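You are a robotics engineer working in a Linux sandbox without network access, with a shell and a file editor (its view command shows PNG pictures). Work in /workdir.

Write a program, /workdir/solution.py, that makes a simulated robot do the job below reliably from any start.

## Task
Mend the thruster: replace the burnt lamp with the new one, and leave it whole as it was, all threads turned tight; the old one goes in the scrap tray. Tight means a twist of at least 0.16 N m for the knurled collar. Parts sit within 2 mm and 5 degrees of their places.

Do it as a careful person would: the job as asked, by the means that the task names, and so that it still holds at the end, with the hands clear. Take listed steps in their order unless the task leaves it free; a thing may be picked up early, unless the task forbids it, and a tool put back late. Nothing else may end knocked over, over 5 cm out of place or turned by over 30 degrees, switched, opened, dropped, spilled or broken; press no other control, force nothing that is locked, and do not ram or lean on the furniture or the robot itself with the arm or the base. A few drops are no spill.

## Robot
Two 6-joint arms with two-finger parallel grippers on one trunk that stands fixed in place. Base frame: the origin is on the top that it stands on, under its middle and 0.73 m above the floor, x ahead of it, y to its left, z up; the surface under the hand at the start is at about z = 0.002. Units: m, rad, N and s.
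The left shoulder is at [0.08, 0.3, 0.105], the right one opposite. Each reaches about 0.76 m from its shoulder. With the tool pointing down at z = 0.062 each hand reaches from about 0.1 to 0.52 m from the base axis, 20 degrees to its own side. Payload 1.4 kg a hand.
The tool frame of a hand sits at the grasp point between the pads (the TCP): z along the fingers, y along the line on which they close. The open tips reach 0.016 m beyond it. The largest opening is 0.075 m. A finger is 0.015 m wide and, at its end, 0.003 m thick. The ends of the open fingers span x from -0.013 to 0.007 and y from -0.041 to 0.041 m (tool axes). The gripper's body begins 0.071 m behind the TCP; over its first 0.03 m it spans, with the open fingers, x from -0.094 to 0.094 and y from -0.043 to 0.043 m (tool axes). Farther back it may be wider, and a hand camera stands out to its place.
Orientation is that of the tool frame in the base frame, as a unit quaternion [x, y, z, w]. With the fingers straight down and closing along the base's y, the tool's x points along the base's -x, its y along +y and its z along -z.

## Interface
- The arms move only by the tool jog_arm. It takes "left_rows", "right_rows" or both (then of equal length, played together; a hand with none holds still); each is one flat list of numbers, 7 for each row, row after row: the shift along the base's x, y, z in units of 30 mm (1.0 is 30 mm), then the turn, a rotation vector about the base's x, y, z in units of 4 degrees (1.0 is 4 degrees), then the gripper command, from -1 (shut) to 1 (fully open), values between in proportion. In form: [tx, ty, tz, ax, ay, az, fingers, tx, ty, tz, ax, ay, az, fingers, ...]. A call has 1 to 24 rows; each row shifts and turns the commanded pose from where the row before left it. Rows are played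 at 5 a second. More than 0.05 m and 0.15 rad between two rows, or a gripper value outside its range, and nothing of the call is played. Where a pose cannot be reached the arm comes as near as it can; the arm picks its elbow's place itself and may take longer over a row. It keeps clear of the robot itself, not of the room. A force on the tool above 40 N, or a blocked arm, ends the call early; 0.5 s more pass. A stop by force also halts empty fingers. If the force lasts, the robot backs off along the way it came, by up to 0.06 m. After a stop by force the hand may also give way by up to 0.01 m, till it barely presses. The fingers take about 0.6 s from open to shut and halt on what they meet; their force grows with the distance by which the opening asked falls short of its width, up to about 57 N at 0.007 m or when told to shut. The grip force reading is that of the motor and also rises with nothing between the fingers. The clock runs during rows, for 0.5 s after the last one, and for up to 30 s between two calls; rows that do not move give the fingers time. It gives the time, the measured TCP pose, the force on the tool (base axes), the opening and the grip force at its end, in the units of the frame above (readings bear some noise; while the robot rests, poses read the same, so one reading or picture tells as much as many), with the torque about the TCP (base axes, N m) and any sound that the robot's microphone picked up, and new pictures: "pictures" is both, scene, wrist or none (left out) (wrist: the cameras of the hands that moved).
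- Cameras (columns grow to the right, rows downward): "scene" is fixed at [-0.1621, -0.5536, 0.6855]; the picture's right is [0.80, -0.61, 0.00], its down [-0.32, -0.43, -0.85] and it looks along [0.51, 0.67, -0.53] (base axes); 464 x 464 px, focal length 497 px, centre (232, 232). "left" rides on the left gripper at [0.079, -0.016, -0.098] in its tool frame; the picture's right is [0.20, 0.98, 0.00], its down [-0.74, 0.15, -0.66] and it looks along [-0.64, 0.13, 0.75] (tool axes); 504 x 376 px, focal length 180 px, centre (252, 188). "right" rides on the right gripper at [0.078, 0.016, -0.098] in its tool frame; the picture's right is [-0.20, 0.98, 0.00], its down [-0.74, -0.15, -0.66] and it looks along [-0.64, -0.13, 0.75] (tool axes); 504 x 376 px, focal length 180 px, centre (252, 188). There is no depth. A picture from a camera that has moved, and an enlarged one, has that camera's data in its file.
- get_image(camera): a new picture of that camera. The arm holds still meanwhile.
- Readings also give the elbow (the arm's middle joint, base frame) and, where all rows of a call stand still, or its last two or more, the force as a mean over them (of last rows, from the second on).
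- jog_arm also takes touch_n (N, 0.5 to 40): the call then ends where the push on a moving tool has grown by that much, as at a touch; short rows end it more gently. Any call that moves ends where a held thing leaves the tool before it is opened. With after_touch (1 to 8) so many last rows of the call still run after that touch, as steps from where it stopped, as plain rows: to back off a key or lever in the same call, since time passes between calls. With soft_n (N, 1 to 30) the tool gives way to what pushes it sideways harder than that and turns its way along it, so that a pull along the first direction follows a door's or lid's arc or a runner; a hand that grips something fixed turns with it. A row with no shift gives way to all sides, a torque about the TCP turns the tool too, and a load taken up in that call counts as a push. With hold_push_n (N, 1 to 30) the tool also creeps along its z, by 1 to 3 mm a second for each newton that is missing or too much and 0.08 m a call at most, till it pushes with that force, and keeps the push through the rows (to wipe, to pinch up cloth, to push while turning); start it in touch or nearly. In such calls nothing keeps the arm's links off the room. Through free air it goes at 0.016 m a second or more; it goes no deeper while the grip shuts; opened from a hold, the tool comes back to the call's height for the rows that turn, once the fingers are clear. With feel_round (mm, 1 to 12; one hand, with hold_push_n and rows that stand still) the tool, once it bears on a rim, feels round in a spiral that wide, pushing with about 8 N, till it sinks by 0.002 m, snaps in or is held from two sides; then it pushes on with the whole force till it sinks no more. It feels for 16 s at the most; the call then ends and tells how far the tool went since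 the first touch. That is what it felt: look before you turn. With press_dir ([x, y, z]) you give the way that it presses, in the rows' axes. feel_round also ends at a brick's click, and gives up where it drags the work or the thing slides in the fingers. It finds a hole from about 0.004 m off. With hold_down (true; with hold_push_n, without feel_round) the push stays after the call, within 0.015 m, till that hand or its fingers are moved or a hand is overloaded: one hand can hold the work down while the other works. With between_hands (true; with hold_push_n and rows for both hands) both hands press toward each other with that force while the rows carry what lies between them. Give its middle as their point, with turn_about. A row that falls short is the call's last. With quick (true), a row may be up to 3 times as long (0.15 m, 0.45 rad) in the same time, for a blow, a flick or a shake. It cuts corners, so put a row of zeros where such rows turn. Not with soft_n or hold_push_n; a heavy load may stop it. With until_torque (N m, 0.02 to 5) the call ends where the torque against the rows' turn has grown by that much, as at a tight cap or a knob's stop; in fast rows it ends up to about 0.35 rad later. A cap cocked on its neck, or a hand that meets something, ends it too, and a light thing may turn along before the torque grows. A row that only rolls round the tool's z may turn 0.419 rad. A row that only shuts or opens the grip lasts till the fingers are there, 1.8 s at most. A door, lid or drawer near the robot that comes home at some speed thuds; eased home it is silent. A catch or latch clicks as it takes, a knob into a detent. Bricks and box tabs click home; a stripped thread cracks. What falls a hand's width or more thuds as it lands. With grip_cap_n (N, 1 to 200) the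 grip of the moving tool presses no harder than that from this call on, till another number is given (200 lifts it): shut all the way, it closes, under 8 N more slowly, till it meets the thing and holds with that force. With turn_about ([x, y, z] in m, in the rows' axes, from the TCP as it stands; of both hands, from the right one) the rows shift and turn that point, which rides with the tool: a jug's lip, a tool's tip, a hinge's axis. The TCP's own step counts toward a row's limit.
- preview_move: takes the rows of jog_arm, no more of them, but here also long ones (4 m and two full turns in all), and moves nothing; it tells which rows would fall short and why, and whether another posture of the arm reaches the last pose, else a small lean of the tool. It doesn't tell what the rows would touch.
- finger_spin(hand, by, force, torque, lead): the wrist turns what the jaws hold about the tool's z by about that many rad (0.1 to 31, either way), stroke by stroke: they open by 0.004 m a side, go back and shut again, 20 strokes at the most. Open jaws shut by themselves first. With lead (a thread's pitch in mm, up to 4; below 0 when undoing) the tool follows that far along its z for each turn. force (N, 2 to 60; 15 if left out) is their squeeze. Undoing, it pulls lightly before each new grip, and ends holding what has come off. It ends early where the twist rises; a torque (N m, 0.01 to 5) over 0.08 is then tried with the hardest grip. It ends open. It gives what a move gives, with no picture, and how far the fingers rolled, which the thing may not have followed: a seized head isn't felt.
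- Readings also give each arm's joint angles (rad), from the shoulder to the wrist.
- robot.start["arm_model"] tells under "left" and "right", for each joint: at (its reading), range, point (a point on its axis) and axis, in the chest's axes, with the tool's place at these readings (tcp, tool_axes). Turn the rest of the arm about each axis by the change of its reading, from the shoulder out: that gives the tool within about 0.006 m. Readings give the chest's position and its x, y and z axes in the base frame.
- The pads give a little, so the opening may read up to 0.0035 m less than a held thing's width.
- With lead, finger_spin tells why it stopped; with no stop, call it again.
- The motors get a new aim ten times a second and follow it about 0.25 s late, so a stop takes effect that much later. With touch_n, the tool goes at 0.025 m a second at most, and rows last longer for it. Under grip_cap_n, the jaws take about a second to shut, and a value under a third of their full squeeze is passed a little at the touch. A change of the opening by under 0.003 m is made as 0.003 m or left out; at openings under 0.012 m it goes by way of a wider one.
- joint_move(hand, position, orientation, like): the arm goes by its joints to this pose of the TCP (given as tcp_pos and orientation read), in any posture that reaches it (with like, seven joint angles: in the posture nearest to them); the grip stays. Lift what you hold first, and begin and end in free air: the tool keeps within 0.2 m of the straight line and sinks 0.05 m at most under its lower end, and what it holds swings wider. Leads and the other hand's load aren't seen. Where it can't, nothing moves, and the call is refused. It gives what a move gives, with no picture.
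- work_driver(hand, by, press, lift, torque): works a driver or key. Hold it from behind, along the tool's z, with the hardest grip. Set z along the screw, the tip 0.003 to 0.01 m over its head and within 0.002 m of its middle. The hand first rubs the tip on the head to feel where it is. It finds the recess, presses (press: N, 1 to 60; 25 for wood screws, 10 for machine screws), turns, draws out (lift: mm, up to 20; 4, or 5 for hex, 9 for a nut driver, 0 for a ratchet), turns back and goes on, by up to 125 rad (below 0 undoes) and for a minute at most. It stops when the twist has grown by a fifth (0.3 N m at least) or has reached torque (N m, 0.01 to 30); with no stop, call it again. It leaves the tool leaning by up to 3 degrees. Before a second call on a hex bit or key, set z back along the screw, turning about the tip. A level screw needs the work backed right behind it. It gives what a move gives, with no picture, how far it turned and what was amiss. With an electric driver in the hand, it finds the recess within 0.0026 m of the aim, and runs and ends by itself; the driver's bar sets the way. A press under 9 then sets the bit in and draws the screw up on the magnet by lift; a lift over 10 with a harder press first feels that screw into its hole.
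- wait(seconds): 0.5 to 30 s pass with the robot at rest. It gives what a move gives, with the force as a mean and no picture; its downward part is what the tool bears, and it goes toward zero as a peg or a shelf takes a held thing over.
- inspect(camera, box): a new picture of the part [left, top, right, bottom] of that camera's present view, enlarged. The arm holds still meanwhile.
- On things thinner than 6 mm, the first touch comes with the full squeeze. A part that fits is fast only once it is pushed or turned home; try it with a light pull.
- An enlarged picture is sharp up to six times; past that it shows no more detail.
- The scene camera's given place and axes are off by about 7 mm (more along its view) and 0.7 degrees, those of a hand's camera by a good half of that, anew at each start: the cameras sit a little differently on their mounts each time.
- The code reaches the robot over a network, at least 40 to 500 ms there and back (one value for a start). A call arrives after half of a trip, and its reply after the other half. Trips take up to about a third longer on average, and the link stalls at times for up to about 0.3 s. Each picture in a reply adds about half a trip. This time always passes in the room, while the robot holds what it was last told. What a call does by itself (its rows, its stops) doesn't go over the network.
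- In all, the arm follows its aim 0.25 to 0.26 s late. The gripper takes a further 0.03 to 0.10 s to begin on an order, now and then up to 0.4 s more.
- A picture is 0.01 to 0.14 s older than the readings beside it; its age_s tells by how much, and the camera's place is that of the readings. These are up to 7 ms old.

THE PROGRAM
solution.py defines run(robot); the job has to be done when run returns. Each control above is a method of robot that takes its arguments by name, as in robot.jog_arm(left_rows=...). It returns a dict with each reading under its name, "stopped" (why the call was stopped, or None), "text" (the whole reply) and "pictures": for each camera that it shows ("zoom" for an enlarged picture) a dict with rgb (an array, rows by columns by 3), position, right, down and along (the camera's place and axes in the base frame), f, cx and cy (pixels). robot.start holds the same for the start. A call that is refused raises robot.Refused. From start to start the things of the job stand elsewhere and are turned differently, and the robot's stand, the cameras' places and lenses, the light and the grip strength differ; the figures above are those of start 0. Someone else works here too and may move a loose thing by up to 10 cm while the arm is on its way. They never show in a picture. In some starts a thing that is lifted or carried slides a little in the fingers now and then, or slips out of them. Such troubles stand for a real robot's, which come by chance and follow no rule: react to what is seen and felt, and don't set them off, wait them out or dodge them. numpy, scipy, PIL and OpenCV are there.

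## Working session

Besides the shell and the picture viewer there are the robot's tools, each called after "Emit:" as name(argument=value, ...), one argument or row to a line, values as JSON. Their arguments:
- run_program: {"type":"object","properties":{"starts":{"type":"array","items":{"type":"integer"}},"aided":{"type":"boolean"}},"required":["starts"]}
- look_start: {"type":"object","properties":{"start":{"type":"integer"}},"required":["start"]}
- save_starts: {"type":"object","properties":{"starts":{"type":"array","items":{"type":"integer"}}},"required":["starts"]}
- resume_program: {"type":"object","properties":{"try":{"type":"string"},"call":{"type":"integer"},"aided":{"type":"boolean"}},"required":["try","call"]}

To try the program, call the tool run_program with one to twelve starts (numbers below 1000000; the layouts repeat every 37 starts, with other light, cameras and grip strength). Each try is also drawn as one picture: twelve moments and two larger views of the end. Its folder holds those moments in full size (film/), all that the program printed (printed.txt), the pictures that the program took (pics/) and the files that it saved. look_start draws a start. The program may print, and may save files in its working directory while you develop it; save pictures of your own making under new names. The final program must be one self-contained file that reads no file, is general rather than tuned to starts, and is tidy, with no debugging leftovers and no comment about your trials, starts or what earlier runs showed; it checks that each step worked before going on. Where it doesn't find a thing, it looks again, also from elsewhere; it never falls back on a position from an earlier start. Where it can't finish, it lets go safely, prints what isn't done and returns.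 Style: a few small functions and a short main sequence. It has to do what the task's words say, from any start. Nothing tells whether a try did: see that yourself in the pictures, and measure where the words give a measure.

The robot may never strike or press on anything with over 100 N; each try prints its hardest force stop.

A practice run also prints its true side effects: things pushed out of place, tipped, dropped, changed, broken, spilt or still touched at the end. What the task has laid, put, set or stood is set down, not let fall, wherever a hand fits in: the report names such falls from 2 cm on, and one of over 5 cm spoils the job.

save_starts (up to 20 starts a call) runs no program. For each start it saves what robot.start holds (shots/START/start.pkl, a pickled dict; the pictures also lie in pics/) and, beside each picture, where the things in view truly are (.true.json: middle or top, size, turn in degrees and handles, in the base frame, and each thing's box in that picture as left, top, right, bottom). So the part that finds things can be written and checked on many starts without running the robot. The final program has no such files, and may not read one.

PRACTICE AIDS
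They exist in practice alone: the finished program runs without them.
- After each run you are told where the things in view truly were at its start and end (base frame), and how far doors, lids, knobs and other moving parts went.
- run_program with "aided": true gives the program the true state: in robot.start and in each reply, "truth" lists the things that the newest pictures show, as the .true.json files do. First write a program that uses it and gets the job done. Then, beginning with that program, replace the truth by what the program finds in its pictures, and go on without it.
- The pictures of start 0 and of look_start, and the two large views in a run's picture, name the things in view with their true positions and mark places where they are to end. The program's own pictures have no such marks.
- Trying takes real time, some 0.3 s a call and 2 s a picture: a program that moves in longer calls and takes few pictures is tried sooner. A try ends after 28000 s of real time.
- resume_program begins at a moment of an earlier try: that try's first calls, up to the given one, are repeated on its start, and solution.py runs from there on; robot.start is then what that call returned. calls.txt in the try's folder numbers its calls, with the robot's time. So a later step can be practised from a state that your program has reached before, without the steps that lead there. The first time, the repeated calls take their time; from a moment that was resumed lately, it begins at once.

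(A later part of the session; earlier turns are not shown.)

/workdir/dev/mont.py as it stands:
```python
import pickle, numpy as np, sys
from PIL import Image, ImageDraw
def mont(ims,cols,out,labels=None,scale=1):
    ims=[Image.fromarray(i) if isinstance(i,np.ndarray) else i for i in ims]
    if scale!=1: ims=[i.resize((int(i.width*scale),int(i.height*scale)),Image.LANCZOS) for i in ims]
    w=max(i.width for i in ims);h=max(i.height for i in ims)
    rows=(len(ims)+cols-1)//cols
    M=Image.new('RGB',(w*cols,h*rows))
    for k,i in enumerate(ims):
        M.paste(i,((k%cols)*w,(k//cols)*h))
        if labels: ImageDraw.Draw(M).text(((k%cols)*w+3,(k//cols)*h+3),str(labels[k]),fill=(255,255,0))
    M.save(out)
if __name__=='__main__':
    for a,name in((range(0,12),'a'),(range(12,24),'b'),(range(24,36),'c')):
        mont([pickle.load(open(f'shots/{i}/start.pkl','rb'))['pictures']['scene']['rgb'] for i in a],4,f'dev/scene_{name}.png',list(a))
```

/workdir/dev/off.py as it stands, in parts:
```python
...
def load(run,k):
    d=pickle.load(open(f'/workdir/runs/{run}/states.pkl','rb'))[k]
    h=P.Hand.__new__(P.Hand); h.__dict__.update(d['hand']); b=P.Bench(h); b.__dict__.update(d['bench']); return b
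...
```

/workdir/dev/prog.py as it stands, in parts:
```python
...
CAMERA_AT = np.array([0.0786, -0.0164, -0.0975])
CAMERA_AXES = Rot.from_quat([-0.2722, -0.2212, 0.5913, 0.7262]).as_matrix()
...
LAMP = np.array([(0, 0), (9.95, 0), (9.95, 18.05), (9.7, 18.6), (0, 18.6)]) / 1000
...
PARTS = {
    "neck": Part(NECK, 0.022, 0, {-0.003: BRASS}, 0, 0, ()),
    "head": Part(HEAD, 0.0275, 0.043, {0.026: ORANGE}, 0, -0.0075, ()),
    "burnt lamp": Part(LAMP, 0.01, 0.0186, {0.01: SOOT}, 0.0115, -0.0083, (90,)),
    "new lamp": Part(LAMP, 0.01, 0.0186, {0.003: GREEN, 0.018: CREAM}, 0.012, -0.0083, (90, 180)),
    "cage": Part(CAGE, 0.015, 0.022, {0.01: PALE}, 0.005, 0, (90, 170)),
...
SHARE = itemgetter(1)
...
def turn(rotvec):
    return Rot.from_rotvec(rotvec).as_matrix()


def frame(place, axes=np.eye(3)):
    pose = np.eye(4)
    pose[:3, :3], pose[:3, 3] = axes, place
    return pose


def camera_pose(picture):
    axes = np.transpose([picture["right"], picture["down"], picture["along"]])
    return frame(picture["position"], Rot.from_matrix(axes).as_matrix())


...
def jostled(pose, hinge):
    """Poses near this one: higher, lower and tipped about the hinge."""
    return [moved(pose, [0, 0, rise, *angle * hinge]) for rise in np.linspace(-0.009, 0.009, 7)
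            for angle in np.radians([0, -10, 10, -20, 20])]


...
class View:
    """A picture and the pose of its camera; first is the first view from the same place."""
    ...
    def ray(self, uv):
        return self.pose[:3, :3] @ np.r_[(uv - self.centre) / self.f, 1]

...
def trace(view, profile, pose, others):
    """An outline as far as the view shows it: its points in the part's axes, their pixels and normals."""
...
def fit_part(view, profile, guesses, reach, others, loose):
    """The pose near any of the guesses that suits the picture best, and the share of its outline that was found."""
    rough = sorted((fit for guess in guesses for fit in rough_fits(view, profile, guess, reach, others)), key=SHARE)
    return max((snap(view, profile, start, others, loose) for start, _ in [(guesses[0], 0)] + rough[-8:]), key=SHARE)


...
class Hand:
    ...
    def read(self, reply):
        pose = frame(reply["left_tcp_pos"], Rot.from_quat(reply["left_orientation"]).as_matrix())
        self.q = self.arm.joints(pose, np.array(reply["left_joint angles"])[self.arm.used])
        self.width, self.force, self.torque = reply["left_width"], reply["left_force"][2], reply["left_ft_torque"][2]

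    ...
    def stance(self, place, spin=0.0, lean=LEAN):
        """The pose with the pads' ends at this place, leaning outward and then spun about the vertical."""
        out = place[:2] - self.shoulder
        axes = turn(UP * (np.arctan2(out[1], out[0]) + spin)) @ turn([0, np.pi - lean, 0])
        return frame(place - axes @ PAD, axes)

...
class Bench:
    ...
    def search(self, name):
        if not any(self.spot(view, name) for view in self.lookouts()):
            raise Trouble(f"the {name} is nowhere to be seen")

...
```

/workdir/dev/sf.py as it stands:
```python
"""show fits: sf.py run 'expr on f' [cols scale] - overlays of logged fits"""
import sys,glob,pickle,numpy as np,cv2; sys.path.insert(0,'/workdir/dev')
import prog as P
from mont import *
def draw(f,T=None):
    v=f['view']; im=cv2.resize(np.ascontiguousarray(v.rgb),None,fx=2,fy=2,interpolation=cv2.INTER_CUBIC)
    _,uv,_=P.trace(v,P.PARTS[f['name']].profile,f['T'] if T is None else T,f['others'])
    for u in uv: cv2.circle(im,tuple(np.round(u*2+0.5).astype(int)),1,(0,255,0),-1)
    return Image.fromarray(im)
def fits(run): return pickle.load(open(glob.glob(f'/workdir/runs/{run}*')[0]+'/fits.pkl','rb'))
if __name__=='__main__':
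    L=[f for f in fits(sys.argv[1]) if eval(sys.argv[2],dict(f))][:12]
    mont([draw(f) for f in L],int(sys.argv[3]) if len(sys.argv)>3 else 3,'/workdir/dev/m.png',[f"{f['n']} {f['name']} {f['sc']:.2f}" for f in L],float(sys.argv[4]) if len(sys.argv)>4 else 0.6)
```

View /workdir/dev/m.png

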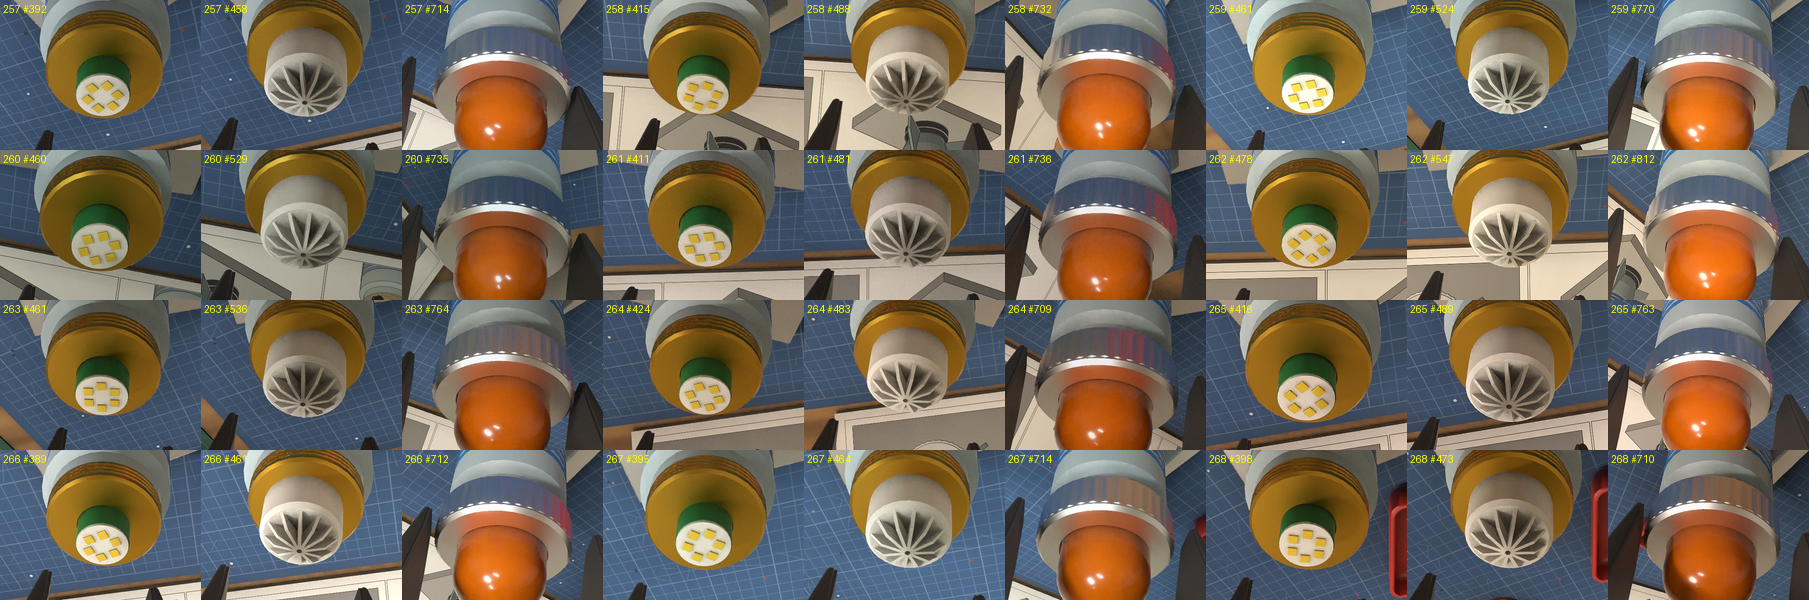

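Emit:
run_program(
  starts=[269,270,272,273,274,275,278,279,281],
  aided=false,
)

```text
start 269: the program ran to its end; ended at 764 s after 677 calls; force stops 0; side effects: none; picture: runs/060_start269/film.png
truly, at the start (base frame, m): thruster body middle [0.42, 0.259, 0.058], turned -85.0 degrees; lamp middle [0.393, 0.06, 0.012], turned -163.0 degrees; thruster dome middle [0.42, 0.259, 0.132], turned -85.0 degrees; knurled collar middle [0.42, 0.259, 0.114], turned -85.0 degrees; scrap top [0.3, 0.383, 0.006], turned -90.0 degrees; moon base middle [0.37, -0.312, 0.037], turned -90.0 degrees; scrap tray middle [0.3, 0.383, 0.013], turned -90.0 degrees; landing leg middle [0.441, -0.163, 0.044], turned 180.0 degrees; white fuel tank middle [0.34, -0.162, 0.024], turned -90.0 degrees; landing leg middle [0.441, -0.119, 0.044], turned -180.0 degrees; orange fuel tank middle [0.27, -0.162, 0.024], turned -90.0 degrees; orange fuel tank middle [0.34, -0.102, 0.024], turned -90.0 degrees; landing leg middle [0.441, -0.075, 0.044], turned -180.0 degrees; engine bell middle [0.27, -0.467, 0.017], turned -90.0 degrees; leaflet middle [0.644, -0.342, 0.133], turned -90.0 degrees; landing leg middle [0.441, -0.031, 0.044], turned -180.0 degrees
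truly, at the end (base frame, m): thruster body middle [0.419, 0.26, 0.058], turned -87.0 degrees; thruster dome middle [0.42, 0.26, 0.132], turned -87.0 degrees; knurled collar middle [0.419, 0.26, 0.114], turned -147.0 degrees; burnt lamp middle [0.303, 0.387, 0.016], turned -59.0 degrees; scrap top [0.3, 0.383, 0.006], turned -90.0 degrees; moon base middle [0.37, -0.312, 0.037], turned -90.0 degrees; landing leg middle [0.441, -0.163, 0.044], turned 180.0 degrees; white fuel tank middle [0.34, -0.162, 0.024], turned -90.0 degrees; landing leg middle [0.441, -0.119, 0.044], turned -180.0 degrees; orange fuel tank middle [0.27, -0.162, 0.024], turned -90.0 degrees; orange fuel tank middle [0.34, -0.102, 0.024], turned -90.0 degrees; landing leg middle [0.441, -0.075, 0.044], turned -180.0 degrees; engine bell middle [0.27, -0.467, 0.017], turned -90.0 degrees; leaflet middle [0.644, -0.342, 0.133], turned -90.0 degrees; leaflet middle [0.637, 0.293, 0.133], turned -89.0 degrees; scrap tray middle [0.3, 0.383, 0.013], turned -90.0 degrees

start 270: the program ran to its end; ended at 885 s after 664 calls; force stops 0; side effects: none; picture: runs/060_start270/film.png
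truly, at the start (base frame, m): thruster body middle [0.303, 0.109, 0.058], turned -69.0 degrees; lamp middle [0.246, 0.008, 0.012], turned 29.0 degrees; thruster dome middle [0.303, 0.109, 0.132], turned -69.0 degrees; knurled collar middle [0.303, 0.109, 0.114], turned -69.0 degrees; scrap top [0.437, 0.146, 0.006], turned -93.0 degrees; landing leg middle [0.441, -0.263, 0.044], turned 180.0 degrees; landing leg middle [0.441, -0.219, 0.044], turned -180.0 degrees; white fuel tank middle [0.34, -0.262, 0.024], turned -90.0 degrees; landing leg middle [0.441, -0.175, 0.044], turned -180.0 degrees; orange fuel tank middle [0.34, -0.202, 0.024], turned -90.0 degrees; moon base middle [0.37, -0.412, 0.037], turned -90.0 degrees; orange fuel tank middle [0.27, -0.262, 0.024], turned -90.0 degrees; landing leg middle [0.441, -0.131, 0.044], turned -180.0 degrees; scrap tray middle [0.437, 0.146, 0.013], turned -93.0 degrees; white fuel tank middle [0.28, -0.137, 0.024], turned -90.0 degrees; leaflet middle [0.644, 0.183, 0.133], turned -90.0 degrees
truly, at the end (base frame, m): thruster body middle [0.303, 0.111, 0.058], turned -73.0 degrees; thruster dome middle [0.303, 0.111, 0.132], turned -76.0 degrees; knurled collar middle [0.303, 0.111, 0.114], turned -18.0 degrees; burnt lamp middle [0.44, 0.146, 0.016], turned -69.0 degrees; scrap top [0.437, 0.146, 0.006], turned -93.0 degrees; landing leg middle [0.441, -0.263, 0.044], turned 180.0 degrees; landing leg middle [0.441, -0.219, 0.044], turned -180.0 degrees; white fuel tank middle [0.34, -0.262, 0.024], turned -90.0 degrees; landing leg middle [0.441, -0.175, 0.044], turned -180.0 degrees; orange fuel tank middle [0.34, -0.202, 0.024], turned -90.0 degrees; moon base middle [0.37, -0.412, 0.037], turned -90.0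 degrees; orange fuel tank middle [0.27, -0.262, 0.024], turned -90.0 degrees; landing leg middle [0.441, -0.131, 0.044], turned -180.0 degrees; white fuel tank middle [0.28, -0.137, 0.024], turned -90.0 degrees; scrap tray middle [0.437, 0.146, 0.013], turned -93.0 degrees; leaflet middle [0.644, -0.442, 0.133], turned -90.0 degrees

start 272: the program ran to its end; ended at 852 s after 752 calls; force stops 0; side effects: none; picture: runs/060_start272/film.png
truly, at the start (base frame, m): thruster body middle [0.423, 0.177, 0.058], turned -64.0 degrees; lamp middle [0.305, 0.165, 0.012], turned -143.0 degrees; thruster dome middle [0.423, 0.177, 0.132], turned -64.0 degrees; knurled collar middle [0.423, 0.177, 0.114], turned -64.0 degrees; scrap top [0.3, 0.333, 0.006], turned -90.0 degrees; landing leg middle [0.441, -0.213, 0.044], turned 180.0 degrees; moon base middle [0.37, -0.362, 0.037], turned -90.0 degrees; white fuel tank middle [0.34, -0.212, 0.024], turned -90.0 degrees; scrap tray middle [0.3, 0.333, 0.013], turned -90.0 degrees; landing leg middle [0.441, -0.169, 0.044], turned -180.0 degrees; orange fuel tank middle [0.27, -0.212, 0.024], turned -90.0 degrees; orange fuel tank middle [0.34, -0.152, 0.024], turned -90.0 degrees; landing leg middle [0.441, -0.125, 0.044], turned -180.0 degrees; landing leg middle [0.441, -0.081, 0.044], turned -180.0 degrees; leaflet middle [0.649, 0.245, 0.133], turned -90.0 degrees; leaflet middle [0.644, -0.392, 0.133], turned -90.0 degrees
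truly, at the end (base frame, m): thruster body middle [0.421, 0.177, 0.058], turned -67.0 degrees; thruster dome middle [0.421, 0.177, 0.132], turned -72.0 degrees; knurled collar middle [0.421, 0.177, 0.114], turned -11.0 degrees; burnt lamp middle [0.302, 0.334, 0.016], turned -33.0 degrees; scrap top [0.3, 0.333, 0.006], turned -90.0 degrees; landing leg middle [0.441, -0.213, 0.044], turned 180.0 degrees; moon base middle [0.37, -0.362, 0.037], turned -90.0 degrees; white fuel tank middle [0.34, -0.212, 0.024], turned -90.0 degrees; landing leg middle [0.441, -0.169, 0.044], turned -180.0 degrees; orange fuel tank middle [0.27, -0.212, 0.024], turned -90.0 degrees; orange fuel tank middle [0.34, -0.152, 0.024], turned -90.0 degrees; landing leg middle [0.441, -0.125, 0.044], turned -180.0 degrees; landing leg middle [0.441, -0.081, 0.044], turned -180.0 degrees; leaflet middle [0.644, -0.392, 0.133], turned -90.0 degrees; white fuel tank middle [0.28, -0.087, 0.024], turned -90.0 degrees; leaflet middle [0.649, 0.245, 0.133], turned -90.0 degrees
Once more for the cage: it needs a better grip.

start 273: the program ran to its end; ended at 906 s after 720 calls; force stops 0; side effects: none; picture: runs/060_start273/film.png
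truly, at the start (base frame, m): thruster body middle [0.332, 0.11, 0.058], turned -82.0 degrees; lamp middle [0.343, 0.009, 0.012], turned -83.0 degrees; thruster dome middle [0.332, 0.11, 0.132], turned -82.0 degrees; knurled collar middle [0.332, 0.11, 0.114], turned -82.0 degrees; scrap top [0.3, 0.283, 0.006], turned -90.0 degrees; landing leg middle [0.441, -0.263, 0.044], turned 180.0 degrees; landing leg middle [0.441, -0.219, 0.044], turned -180.0 degrees; white fuel tank middle [0.34, -0.262, 0.024], turned -90.0 degrees; scrap tray middle [0.3, 0.283, 0.013], turned -90.0 degrees; orange fuel tank middle [0.34, -0.202, 0.024], turned -90.0 degrees; landing leg middle [0.441, -0.175, 0.044], turned -180.0 degrees; moon base middle [0.37, -0.412, 0.037], turned -90.0 degrees; orange fuel tank middle [0.27, -0.262, 0.024], turned -90.0 degrees; landing leg middle [0.441, -0.131, 0.044], turned -180.0 degrees; white fuel tank middle [0.28, -0.137, 0.024], turned -90.0 degrees; leaflet middle [0.638, 0.194, 0.133], turned -90.0 degrees
truly, at the end (base frame, m): thruster body middle [0.332, 0.11, 0.058], turned -82.0 degrees; thruster dome middle [0.333, 0.11, 0.132], turned -85.0 degrees; knurled collar middle [0.332, 0.11, 0.114], turned -26.0 degrees; burnt lamp middle [0.303, 0.286, 0.016], turned -49.0 degrees; scrap top [0.3, 0.283, 0.006], turned -90.0 degrees; landing leg middle [0.441, -0.263, 0.044], turned 180.0 degrees; landing leg middle [0.441, -0.219, 0.044], turned -180.0 degrees; white fuel tank middle [0.34, -0.262, 0.024], turned -90.0 degrees; orange fuel tank middle [0.34, -0.202, 0.024], turned -90.0 degrees; landing leg middle [0.441, -0.175, 0.044], turned -180.0 degrees; moon base middle [0.37, -0.412, 0.037], turned -90.0 degrees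; orange fuel tank middle [0.27, -0.262, 0.024], turned -90.0 degrees; landing leg middle [0.441, -0.131, 0.044], turned -180.0 degrees; white fuel tank middle [0.28, -0.137, 0.024], turned -90.0 degrees; scrap tray middle [0.3, 0.283, 0.013], turned -90.0 degrees; leaflet middle [0.644, -0.442, 0.133], turned -90.0 degrees

start 274: the program ran to its end; ended at 1052 s after 765 calls; force stops 0; side effects: none; picture: runs/060_start274/film.png
truly, at the start (base frame, m): thruster body middle [0.338, 0.075, 0.058], turned -83.0 degrees; lamp middle [0.213, 0.073, 0.012], turned -170.0 degrees; thruster dome middle [0.338, 0.075, 0.132], turned -83.0 degrees; knurled collar middle [0.338, 0.075, 0.114], turned -83.0 degrees; scrap top [0.3, 0.283, 0.006], turned -90.0 degrees; landing leg middle [0.441, -0.263, 0.044], turned 180.0 degrees; landing leg middle [0.441, -0.219, 0.044], turned -180.0 degrees; white fuel tank middle [0.34, -0.262, 0.024], turned -90.0 degrees; scrap tray middle [0.3, 0.283, 0.013], turned -90.0 degrees; orange fuel tank middle [0.34, -0.202, 0.024], turned -90.0 degrees; landing leg middle [0.441, -0.175, 0.044], turned -180.0 degrees; moon base middle [0.37, -0.412, 0.037], turned -90.0 degrees; orange fuel tank middle [0.27, -0.262, 0.024], turned -90.0 degrees; landing leg middle [0.441, -0.131, 0.044], turned -180.0 degrees; white fuel tank middle [0.28, -0.137, 0.024], turned -90.0 degrees; leaflet middle [0.65, 0.167, 0.133], turned -90.0 degrees
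truly, at the end (base frame, m): thruster body middle [0.338, 0.075, 0.058], turned -84.0 degrees; thruster dome middle [0.338, 0.075, 0.132], turned -86.0 degrees; knurled collar middle [0.338, 0.075, 0.114], turned -32.0 degrees; burnt lamp middle [0.304, 0.284, 0.016], turned -48.0 degrees; scrap top [0.3, 0.283, 0.006], turned -90.0 degrees; landing leg middle [0.441, -0.263, 0.044], turned 180.0 degrees; landing leg middle [0.441, -0.219, 0.044], turned -180.0 degrees; white fuel tank middle [0.34, -0.262, 0.024], turned -90.0 degrees; orange fuel tank middle [0.34, -0.202, 0.024], turned -90.0 degrees; landing leg middle [0.441, -0.175, 0.044], turned -180.0 degrees; moon base middle [0.37, -0.412, 0.037], turned -90.0 degrees; orange fuel tank middle [0.27, -0.262, 0.024], turned -90.0 degrees; landing leg middle [0.441, -0.131, 0.044], turned -180.0 degrees; white fuel tank middle [0.28, -0.137, 0.024], turned -90.0 degrees; leaflet middle [0.644, -0.442, 0.133], turned -90.0 degrees; scrap tray middle [0.3, 0.283, 0.013], turned -90.0 degrees
Once more for the burnt lamp: it has moved.

start 275: the program ran to its end; ended at 836 s after 760 calls; force stops 0; side effects: none; picture: runs/060_start275/film.png
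truly, at the start (base frame, m): thruster body middle [0.392, 0.229, 0.058], turned -149.0 degrees; lamp middle [0.259, 0.06, 0.012], turned -148.0 degrees; thruster dome middle [0.392, 0.229, 0.132], turned -149.0 degrees; knurled collar middle [0.392, 0.229, 0.114], turned -149.0 degrees; scrap top [0.356, 0.024, 0.006], turned 107.0 degrees; landing leg middle [0.441, -0.263, 0.044], turned 180.0 degrees; landing leg middle [0.441, -0.219, 0.044], turned -180.0 degrees; white fuel tank middle [0.34, -0.262, 0.024], turned -90.0 degrees; landing leg middle [0.441, -0.175, 0.044], turned -180.0 degrees; orange fuel tank middle [0.34, -0.202, 0.024], turned -90.0 degrees; moon base middle [0.37, -0.412, 0.037], turned -90.0 degrees; orange fuel tank middle [0.27, -0.262, 0.024], turned -90.0 degrees; landing leg middle [0.441, -0.131, 0.044], turned -180.0 degrees; white fuel tank middle [0.28, -0.137, 0.024], turned -90.0 degrees; leaflet middle [0.644, -0.442, 0.133], turned -90.0 degrees; scrap tray middle [0.356, 0.024, 0.013], turned 107.0 degrees
truly, at the end (base frame, m): thruster body middle [0.391, 0.229, 0.058], turned -149.0 degrees; thruster dome middle [0.391, 0.229, 0.132], turned -156.0 degrees; knurled collar middle [0.391, 0.229, 0.114], turned -93.0 degrees; burnt lamp middle [0.359, 0.02, 0.016], turned -179.0 degrees; scrap top [0.356, 0.024, 0.006], turned 107.0 degrees; landing leg middle [0.441, -0.263, 0.044], turned 180.0 degrees; landing leg middle [0.441, -0.219, 0.044], turned -180.0 degrees; white fuel tank middle [0.34, -0.262, 0.024], turned -90.0 degrees; landing leg middle [0.441, -0.175, 0.044], turned -180.0 degrees; orange fuel tank middle [0.34, -0.202, 0.024], turned -90.0 degrees; moon base middle [0.37, -0.412, 0.037],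 turned -90.0 degrees; orange fuel tank middle [0.27, -0.262, 0.024], turned -90.0 degrees; landing leg middle [0.441, -0.131, 0.044], turned -180.0 degrees; white fuel tank middle [0.28, -0.137, 0.024], turned -90.0 degrees; leaflet middle [0.644, -0.442, 0.133], turned -90.0 degrees; leaflet middle [0.647, 0.192, 0.133], turned -90.0 degrees
Once more for the new lamp: it needs a better grip.

start 278: the program ran to its end; ended at 898 s after 699 calls; force stops 0; side effects: none; picture: runs/060_start278/film.png
truly, at the start (base frame, m): thruster body middle [0.367, 0.236, 0.058], turned -104.0 degrees; lamp middle [0.365, -0.002, 0.012], turned 153.0 degrees; thruster dome middle [0.367, 0.236, 0.132], turned -104.0 degrees; knurled collar middle [0.367, 0.236, 0.114], turned -104.0 degrees; scrap top [0.322, 0.091, 0.006], turned 177.0 degrees; landing leg middle [0.441, -0.263, 0.044], turned 180.0 degrees; landing leg middle [0.441, -0.219, 0.044], turned -180.0 degrees; white fuel tank middle [0.34, -0.262, 0.024], turned -90.0 degrees; landing leg middle [0.441, -0.175, 0.044], turned -180.0 degrees; orange fuel tank middle [0.34, -0.202, 0.024], turned -90.0 degrees; moon base middle [0.37, -0.412, 0.037], turned -90.0 degrees; orange fuel tank middle [0.27, -0.262, 0.024], turned -90.0 degrees; landing leg middle [0.441, -0.131, 0.044], turned -180.0 degrees; white fuel tank middle [0.28, -0.137, 0.024], turned -90.0 degrees; scrap tray middle [0.322, 0.091, 0.013], turned 177.0 degrees; leaflet middle [0.642, 0.205, 0.133], turned -91.0 degrees
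truly, at the end (base frame, m): thruster body middle [0.365, 0.238, 0.058], turned -109.0 degrees; thruster dome middle [0.365, 0.238, 0.132], turned -109.0 degrees; knurled collar middle [0.365, 0.238, 0.114], turned -50.0 degrees; burnt lamp middle [0.325, 0.089, 0.016], turned -134.0 degrees; scrap top [0.322, 0.091, 0.006], turned 177.0 degrees; landing leg middle [0.441, -0.263, 0.044], turned 180.0 degrees; landing leg middle [0.441, -0.219, 0.044], turned -180.0 degrees; white fuel tank middle [0.34, -0.262, 0.024], turned -90.0 degrees; landing leg middle [0.441, -0.175, 0.044], turned -180.0 degrees; orange fuel tank middle [0.34, -0.202, 0.024], turned -90.0 degrees; moon base middle [0.37, -0.412, 0.037], turned -90.0 degrees; orange fuel tank middle [0.27, -0.262, 0.024], turned -90.0 degrees; landing leg middle [0.441, -0.131, 0.044], turned -180.0 degrees; white fuel tank middle [0.28, -0.137, 0.024], turned -90.0 degrees; scrap tray middle [0.322, 0.091, 0.013], turned 177.0 degrees; leaflet middle [0.644, -0.442, 0.133], turned -90.0 degrees
Once more for the new lamp: it has moved.

start 279: the program ran to its end; ended at 1114 s after 722 calls; force stops 0; side effects: none; picture: runs/060_start279/film.png
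truly, at the start (base frame, m): thruster body middle [0.395, 0.084, 0.058], turned -102.0 degrees; lamp middle [0.371, -0.067, 0.01], turned 80.0 degrees; thruster dome middle [0.395, 0.084, 0.132], turned -102.0 degrees; knurled collar middle [0.395, 0.084, 0.114], turned -102.0 degrees; scrap top [0.3, 0.283, 0.006], turned -90.0 degrees; landing leg middle [0.441, -0.263, 0.044], turned 180.0 degrees; landing leg middle [0.441, -0.219, 0.044], turned -180.0 degrees; white fuel tank middle [0.34, -0.262, 0.024], turned -90.0 degrees; scrap tray middle [0.3, 0.283, 0.013], turned -90.0 degrees; orange fuel tank middle [0.34, -0.202, 0.024], turned -90.0 degrees; landing leg middle [0.441, -0.175, 0.044], turned -180.0 degrees; moon base middle [0.37, -0.412, 0.037], turned -90.0 degrees; landing leg middle [0.441, -0.131, 0.044], turned -180.0 degrees; white fuel tank middle [0.28, -0.137, 0.024], turned -90.0 degrees; leaflet middle [0.644, 0.183, 0.133], turned -90.0 degrees; leaflet middle [0.644, -0.442, 0.133], turned -90.0 degrees
truly, at the end (base frame, m): thruster body middle [0.395, 0.085, 0.058], turned -106.0 degrees; thruster dome middle [0.396, 0.085, 0.132], turned -110.0 degrees; knurled collar middle [0.395, 0.085, 0.114], turned -47.0 degrees; burnt lamp middle [0.302, 0.285, 0.016], turned -74.0 degrees; scrap top [0.3, 0.283, 0.006], turned -90.0 degrees; landing leg middle [0.441, -0.263, 0.044], turned 180.0 degrees; landing leg middle [0.441, -0.219, 0.044], turned -180.0 degrees; white fuel tank middle [0.34, -0.262, 0.024], turned -90.0 degrees; orange fuel tank middle [0.34, -0.202, 0.024], turned -90.0 degrees; landing leg middle [0.441, -0.175, 0.044], turned -180.0 degrees; moon base middle [0.37, -0.412, 0.037], turned -90.0 degrees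; landing leg middle [0.441, -0.131, 0.044], turned -180.0 degrees; white fuel tank middle [0.28, -0.137, 0.024], turned -90.0 degrees; leaflet middle [0.644, -0.442, 0.133], turned -90.0 degrees; leaflet middle [0.644, 0.183, 0.133], turned -90.0 degrees; scrap tray middle [0.3, 0.283, 0.013], turned -90.0 degrees

start 281: the program ran to its end; ended at 1021 s after 722 calls; force stops 0; side effects: none; picture: runs/060_start281/film.png
truly, at the start (base frame, m): thruster body middle [0.344, 0.129, 0.058], turned -76.0 degrees; lamp middle [0.275, -0.022, 0.012], turned 71.0 degrees; thruster dome middle [0.344, 0.129, 0.132], turned -76.0 degrees; knurled collar middle [0.344, 0.129, 0.114], turned -76.0 degrees; scrap top [0.3, 0.283, 0.006], turned -90.0 degrees; landing leg middle [0.441, -0.263, 0.044], turned 180.0 degrees; landing leg middle [0.441, -0.219, 0.044], turned -180.0 degrees; white fuel tank middle [0.34, -0.262, 0.024], turned -90.0 degrees; scrap tray middle [0.3, 0.283, 0.013], turned -90.0 degrees; landing leg middle [0.441, -0.175, 0.044], turned -180.0 degrees; orange fuel tank middle [0.34, -0.202, 0.024], turned -90.0 degrees; moon base middle [0.37, -0.412, 0.037], turned -90.0 degrees; orange fuel tank middle [0.27, -0.262, 0.024], turned -90.0 degrees; landing leg middle [0.441, -0.131, 0.044], turned -180.0 degrees; leaflet middle [0.635, 0.176, 0.133], turned -90.0 degrees; leaflet middle [0.644, -0.442, 0.133], turned -90.0 degrees
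truly, at the end (base frame, m): thruster body middle [0.344, 0.128, 0.058], turned -77.0 degrees; thruster dome middle [0.344, 0.128, 0.132], turned -77.0 degrees; knurled collar middle [0.344, 0.128, 0.114], turned -23.0 degrees; burnt lamp middle [0.304, 0.285, 0.016], turned -59.0 degrees; scrap top [0.3, 0.283, 0.006], turned -90.0 degrees; landing leg middle [0.441, -0.263, 0.044], turned 180.0 degrees; landing leg middle [0.441, -0.219, 0.044], turned -180.0 degrees; white fuel tank middle [0.34, -0.262, 0.024], turned -90.0 degrees; landing leg middle [0.441, -0.175, 0.044], turned -180.0 degrees; orange fuel tank middle [0.34, -0.202, 0.024], turned -90.0 degrees; moon base middle [0.37, -0.412, 0.037], turned -90.0 degrees; orange fuel tank middle [0.27, -0.262, 0.024], turned -90.0 degrees; landing leg middle [0.441, -0.131, 0.044], turned -180.0 degrees; scrap tray middle [0.3, 0.283, 0.013], turned -90.0 degrees; leaflet middle [0.644, -0.442, 0.133], turned -90.0 degrees; leaflet middle [0.635, 0.176, 0.133], turned -90.0 degrees
Once more for the new lamp: it needs a better grip.
```

```bash
cd /workdir; cat > dev/bg.py <<'E'
"""close-ups during the visit to the thruster that ended in putting the part by"""
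import sys,glob,json,numpy as np; sys.path.insert(0,'/workdir/dev')
from mont import *
ims=[];labs=[]
for run,k in (('059_start259',-5),('059_start260',-5),('060_start275',-5),('060_start281',-5),('060_start272',-4)):
    d='/workdir/runs/'+run
    Z=sorted(glob.glob(d+'/pics/*_zoom.json'),key=lambda p:int(p.split('/')[-1].split('_')[0])); pts=[]
    for z in Z:
        j=json.load(open(z)); ray=np.array(j['along'])+(252-j['cx'])/j['f']*np.array(j['right'])+(188-j['cy'])/j['f']*np.array(j['down'])
        p=np.array(j['position']); pts.append((p+ray*(0.125-p[2])/ray[2])[:2] if p[2]>.19 else np.array([9,9]))
    pts=np.array(pts); near=np.linalg.norm(pts-pts[-1],axis=1)<.045
    ends=[i for i in range(len(Z)) if near[i] and (i==len(Z)-1 or not near[i+1])]
    e=ends[k]
    for i in (e-3,e-2,e-1,e,e+1,ends[k+1]-2):
        ims.append(Image.open(Z[i][:-4]+'png').convert('RGB')); labs.append(run[-3:]+' #'+Z[i].split('/')[-1][:3])
mont(ims,6,'/workdir/dev/m.png',labs,0.45)
E
python3 dev/bg.py
```

```text
(no output)
```

View /workdir/dev/m.png

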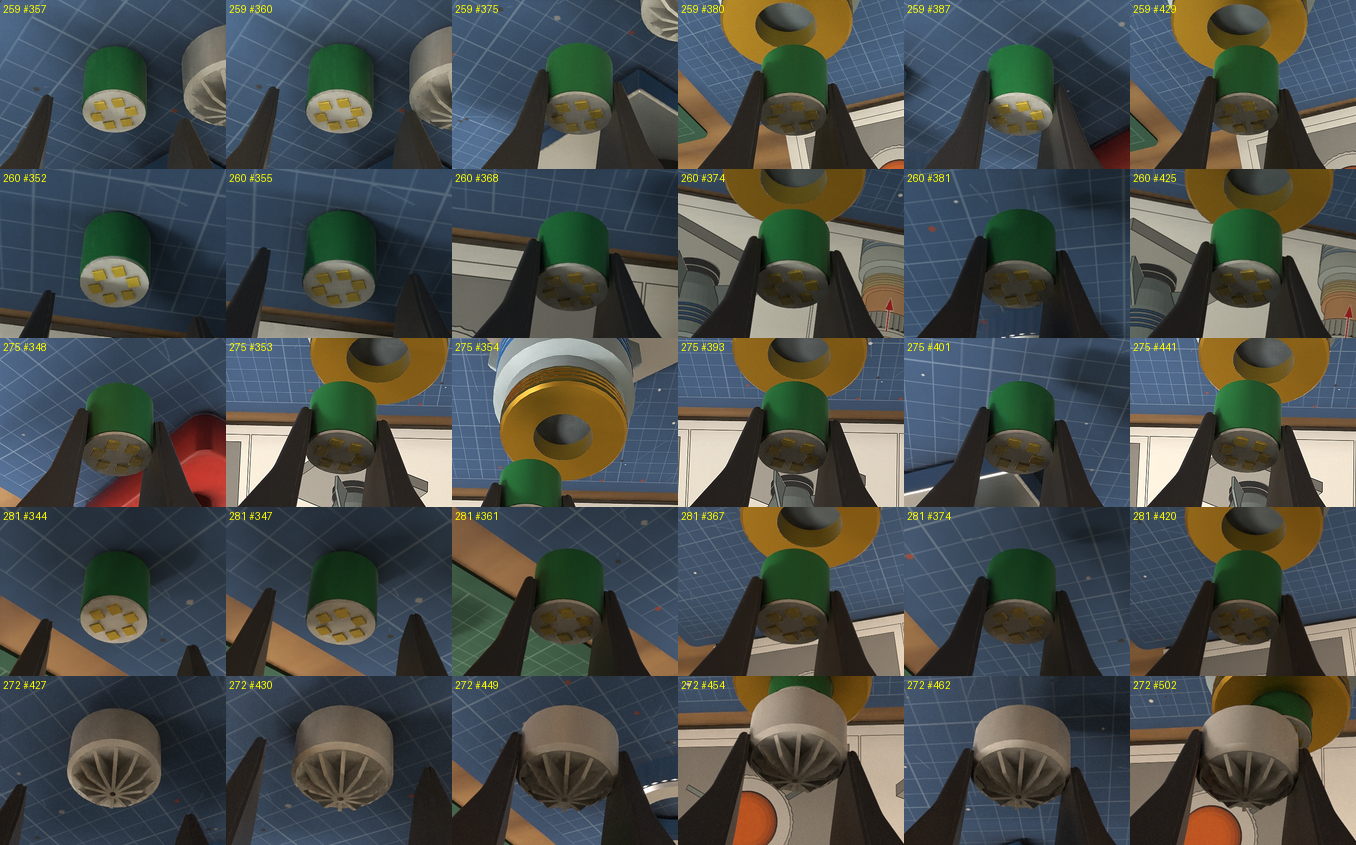

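```bash
cd /workdir; grep -E "fit new lamp.*hold" runs/058_start*/trace.txt | sed 's/runs.058_//; s/.trace.txt//' | cut -c1-150; echo; for r in 049_start233 051_start241 051_start244; do cat runs/$r/printed.txt; done; diff <(sed -n '/def measure/,/def corners/p;/def see_held/,/def carrying/p;/^def believable/,/^def coloured/p;/^def snap/,/^def believable/p' dev/prog_051.py) <(sed -n '/def measure/,/def corners/p;/def see_held/,/def carrying/p;/^def believable/,/^def coloured/p;/^def snap/,/^def believable/p' dev/prog.py)
```

```text
start12:[321]    fit new lamp [317.7  86.9  39.7] d[-0.6  1.1  0.5] tilt1@-70 sc0.62 hold[ 2.9  0.8 26.4][-15.3  -0.9]
start12:[326]    fit new lamp [294.6 184.4 132.3] d[-0.1  0.   0. ] tilt0@-160 sc0.60 hold[ 3.   0.9 26.4][-15.4  -0.9]
start12:[363]    fit new lamp [295.9 186.9 146.9] d[0.2 0.5 0.1] tilt21@-41 sc0.58 hold[ 3.8  1.8 27.7][-34.8  -5.4]
start12:[366]    fit new lamp [295.2 183.5 133.5] d[-0.8  0.2  0.2] tilt2@-37 sc0.58 hold[ 4.3  1.7 27.1][-35.1  -5.4]
start12:[373]    fit new lamp [435.8  84.5  14.6] d[ 1.5  0.1 -0.7] tilt6@-4 sc0.53 hold[ 3.3  1.9 28.4][-34.5  -5.4]
start12:[411]    fit new lamp [438.7  82.3  40. ] d[0.  2.  0.3] tilt0@-103 sc0.62 hold[ 3.   0.7 28.4][-14.9  -0.2]
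start12:[416]    fit new lamp [294.7 183.5 128.5] d[-0.2  0.1  0.2] tilt0@177 sc0.63 hold[ 3.2  0.7 28.1][-15.   -0.3]
start17:[321]    fit new lamp [397.3 303.1  41.9] d[1.1 1.5 0.6] tilt0@-97 sc0.58 hold[ 2.9  0.5 27.3][-15.2   0. ]
start17:[326]    fit new lamp [235.1 173.9 124.3] d[-0.1  0.1 -0. ] tilt1@-72 sc0.61 hold[ 3.   0.5 27.2][-15.6   0. ]
start18:[461]    fit new lamp [261.7 105.7  39.3] d[0.3 0.9 0.3] tilt0@-22 sc0.66 hold[ 1.6  0.5 25.6][-14.7   0.3]
start18:[466]    fit new lamp [433.4 150.3 130.4] d[-0.1  0.1  0.1] tilt1@-29 sc0.64 hold[ 1.7  0.5 25.5][-14.7   0.2]
start2:[521]    fit new lamp [319.5  55.4  38.6] d[0.4 0.4 0.4] tilt0@-5 sc0.63 hold[ 1.7  0.6 26.1][-15.   0.]
start2:[526]    fit new lamp [424.3 179.3 134. ] d[-0.2  0.1  0.1] tilt1@34 sc0.60 hold[ 1.8  0.6 26. ][-15.   -0.1]
start21:[327]    fit new lamp [273.3 101.7  38.6] d[-0.3  0.6  0.4] tilt1@-107 sc0.56 hold[ 3.3  0.6 28.1][-15.4  -0.5]
start21:[332]    fit new lamp [428.8 156.2 130. ] d[-0.   0.1  0. ] tilt1@-9 sc0.59 hold[ 3.3  0.7 28.1][-15.4  -0.7]
start29:[321]    fit new lamp [364.7 205.2  38.6] d[0.5 0.6 0.4] tilt1@-85 sc0.60 hold[ 2.7  0.5 28.4][-15.4  -0.5]
start29:[326]    fit new lamp [265.4 105.4 133. ] d[-0.1  0.1  0.2] tilt1@-134 sc0.60 hold[ 2.7  0.5 28.3][-15.2  -0.6]
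start34:[323]    fit new lamp [224.7 207.5  38.2] d[ 0.2 -1.   0.1] tilt1@92 sc0.65 hold[ 2.9  0.6 27.9][-14.6  -0.2]
start34:[328]    fit new lamp [316.5 185.  135.9] d[ 0.3 -0.1 -0.5] tilt1@-23 sc0.51 hold[ 2.7  0.6 28.5][-15.2   0.2]
start34:[328]    fit new lamp [316.5 184.9 135.9] x35 tilt1@-39 sc0.52 hold[ 2.6  0.6 28.5][-15.2  -0.2]
start5:[315]    fit new lamp [265.2 265.6  39.6] d[ 0.6  1.5 -0.3] tilt0@45 sc0.61 hold[ 2.4  0.5 27.1][-15.2   0.5]
start5:[350]    fit new lamp [322.5 210.1  37.5] d[ 1.5  0.5 -0.3] tilt0@152 sc0.66 hold[ 3.9  0.6 26.6][-15.1  -0.2]
start5:[355]    fit new lamp [392.8 129.3 131.3] d[-0.2  0.1  0.1] tilt2@-23 sc0.58 hold[ 4.1  0.6 26.5][-15.6  -0.2]

Once more for the cage: it has moved.
Once more for the dome: it needs a better grip.
Once more for the cage: it needs a better grip.
Once more for the new lamp: it has moved.
Once more for the dome: it needs a better grip.
18c18
<     return pose, np.mean(np.minimum(3 * weight, 1) * (abs(miss(step)) < 0.8))
---
>     return pose, coverage(profile, np.minimum(3 * weight, 1) * (abs(miss(step)) < 0.8))
30c30
<     match = (strength / (strength + 6)).mean(0).reshape(49, 49)
---
>     match = coverage(profile, strength / (strength + 6)).reshape(49, 49)
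44d43
<     before, after = (p[2, 3] - resting(part, 0 * UP, p[:3, :3])[2, 3] for p in (guess, pose))
48c47
<     return sure and abs(after - before) < 0.012
---
>     return sure and abs(level(part, pose) - level(part, guess)) < 0.012
62a62,63
>         if self.by_plate(name, guess[:3, 3]):
>             others.append((BODY, self.at["neck"]))
72,73c73,74
<         elif name == "new lamp" and (loose or rivals):
<             self.at[name] = green_end_down(view, pose)
---
>         elif (name == "new lamp" and rivals) or (name == "cage" and tilt(pose) > 0.15):
>             self.at[name] = right_way_round(view, name, pose)
```

```bash
cd /workdir; cat > dev/t7.py <<'E'
import sys,json; sys.path.insert(0,'/workdir/dev')
from off import *
from prog import *
from mont import *
from sf import draw
ims=[];labs=[]
for run,ns in (('059_start259',(375,380,387,429)),('059_start260',(368,374,381,425)),('060_start275',(348,353,393,441)),('060_start281',(361,367,374,420))):
    hold=frame([.0027,.0006,.0271],turn([0,np.pi+np.radians(15),0]))
    for n in ns:
        j=json.load(open(f'runs/{run}/pics/{n}_zoom.json')); j['rgb']=np.array(Image.open(f'runs/{run}/pics/{n}_zoom.png').convert('RGB'))
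        cam=camera_pose(j); tool=cam@np.linalg.inv(frame(CAMERA_AT,CAMERA_AXES)); v=View(j,cam); guess=tool@hold
        T,sc=fit_part(v,LAMP,[guess],.005,[],True); s0=sc
        if sc<.52: T,sc=max((T,sc),fit_part(v,LAMP,jostled(guess,tool[:3,1]),.005,[],True),key=SHARE)
        H=np.linalg.inv(tool)@T; print(run,n,round(s0,2),round(sc,2),H[:3,3]*1e3,np.degrees(np.arcsin(H[:2,2])))
        if sc>=.4: hold=H
        ims.append(draw(dict(view=v,name='new lamp',T=T,others=[]))); labs.append(f'{run[-3:]} {n} {sc:.2f}')
mont(ims,4,'/workdir/dev/m.png',labs,0.35)
E
python3 dev/t7.py
```

```text
059_start259 375 0.44 0.57 [-1.2  4.8 26.7] [-14.9  -0.3]
059_start259 380 0.59 0.59 [-1.5  4.8 27.2] [-14.9   0.1]
059_start259 387 0.53 0.53 [-1.2  4.7 26.8] [-14.6   0. ]
059_start259 429 0.6 0.6 [-1.3  4.7 29.6] [-15.2   0.1]
059_start260 368 0.31 0.59 [ 6.1  2.7 19.6] [-14.2  -0.5]
059_start260 374 0.57 0.57 [ 6.4  2.7 18.8] [-13.8  -0.6]
059_start260 381 0.58 0.58 [ 6.6  2.6 18.6] [-13.8  -0.7]
059_start260 425 0.57 0.57 [ 7.4  2.6 20.2] [-14.4  -0.2]
060_start275 348 0.55 0.55 [ 0.2 -1.2 26. ] [-14.7   0.8]
060_start275 353 0.64 0.64 [ 0.1 -1.1 26.2] [-14.7   0.2]
060_start275 393 0.61 0.61 [ 0.5 -1.2 25.4] [-14.1   0.2]
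060_start275 441 0.61 0.61 [ 1.3 -1.2 28. ] [-15.1   0.4]
060_start281 361 0.37 0.58 [ 1.6 -2.1 22.1] [-15.  -0.]
060_start281 367 0.53 0.53 [ 1.5 -2.1 22.3] [-15.2   0.1]
060_start281 374 0.58 0.58 [ 1.6 -2.1 22.2] [-15.2  -0.1]
060_start281 420 0.58 0.58 [ 1.7 -1.9 23.3] [-15.   -0.9]
```

```bash
cd /workdir; diff <(sed -n '/^def survey/,/^def stroke_span/p;/^def lift/,/^def hover/p;/^def pick_up/,/^def hover_over/p' dev/prog_051.py) <(sed -n '/^def survey/,/^def stroke_span/p;/^def lift/,/^def hover/p;/^def pick_up/,/^def hover_over/p' dev/prog.py); python3 - <<'E'
import sys,glob,re,numpy as np; sys.path.insert(0,'/workdir/dev')
import prog as P
from off import load
b=load('058_start12',2); print('meant',np.linalg.inv(b.hand.stance(P.UP*P.PARTS['new lamp'].grip)+0)[:3,3]*1e3)
for pre in ('04[6-9]','05[01]','05[78]'):
    z=[]
    for f in glob.glob(f'/workdir/runs/{pre}*/trace.txt'):
        m=re.search(r'fit new lamp .* sc0\.[5-9]\d hold\[(.*?)\]',open(f).read())
        if m: z.append(float(m[1].split()[2]))
    print(pre,len(z),np.mean(z).round(2),np.std(z).round(2),sorted(z)[:6],sorted(z)[-3:])
E
for s in 059_start260 060_start281; do grep -n -B0 -A0 "" runs/$s/calls.txt | sed -n '325,345p' | awk '{printf "%s ",$4}'; echo; done
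```

```text
13c13
<         if count > 3 and eye is not None and bench.tray is not None and {"neck", "new lamp"} <= set(bench.at):
---
>         if count > 5 and eye is not None and bench.tray is not None and {"neck", "new lamp"} <= set(bench.at):
19a20,31
> def look_again(bench, name):
>     """Searches for a part that is not where it was. If the thruster still stands there, but without it, it may have
>     come away inside the part that covered it, so that one is moved."""
>     if name not in bench.stack:
>         return bench.search(name)
>     before = bench.place("neck")
>     bench.search_thruster()
>     if name in COVERS and apart(before, bench.place("neck")) < 0.008:
>         bench.lose(name)
>         carry(bench, COVERS[name], park)
> 
> 
22c34
<     hand, part = bench.hand, PARTS[name]
---
>     hand, part, axis = bench.hand, PARTS[name], bench.at[name][:3, 2]
31c43
<             bench.search("head" if name == "collar" and name in bench.stack else name)
---
>             look_again(bench, name)
32a45,46
>         if axis @ bench.at[name][:3, 2] < 0.96:
>             raise Missed("it lies otherwise than it seemed")
56c70
<     if hand.steer(moved(goal, UP * 0.035), 0.005) > 0.01:
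---
>     if hand.steer(moved(goal, UP * 0.035 + 0.012 * bench.outward(name)), 0.005) > 0.01:
66c80
<     place = bench.place(name)
---
>     place, slant = bench.place(name), tilt(bench.at[name])
68c82,83
<     if name not in bench.stack and (tilt(bench.at[name]) > 0.5 or bench.hand.meets_body(grasp)):
---
>     cramped = bench.by_plate(name, place) and (slant > 0.2 or bench.ease(grasp) < 0)
>     if name not in bench.stack and (slant > 0.5 or cramped or bench.hand.meets_body(grasp)):
meant [ 3.1  0.  27.6]
04[6-9] 29 26.52 1.47 [21.4, 24.0, 25.3, 25.4, 25.4, 25.7] [28.3, 28.4, 29.7]
05[01] 12 27.58 0.99 [26.2, 26.4, 26.5, 26.9, 27.0, 27.3] [28.2, 29.2, 29.3]
05[78] 8 27.11 0.94 [25.6, 26.1, 26.4, 27.1, 27.3, 27.9] [27.9, 28.1, 28.4]
jog_arm jog_arm jog_arm get_image inspect jog_arm jog_arm jog_arm get_image jog_arm get_image inspect jog_arm jog_arm jog_arm jog_arm jog_arm jog_arm jog_arm jog_arm jog_arm 
jog_arm jog_arm get_image jog_arm get_image inspect jog_arm jog_arm jog_arm jog_arm jog_arm jog_arm jog_arm jog_arm jog_arm jog_arm get_image inspect preview_move jog_arm jog_arm 
```

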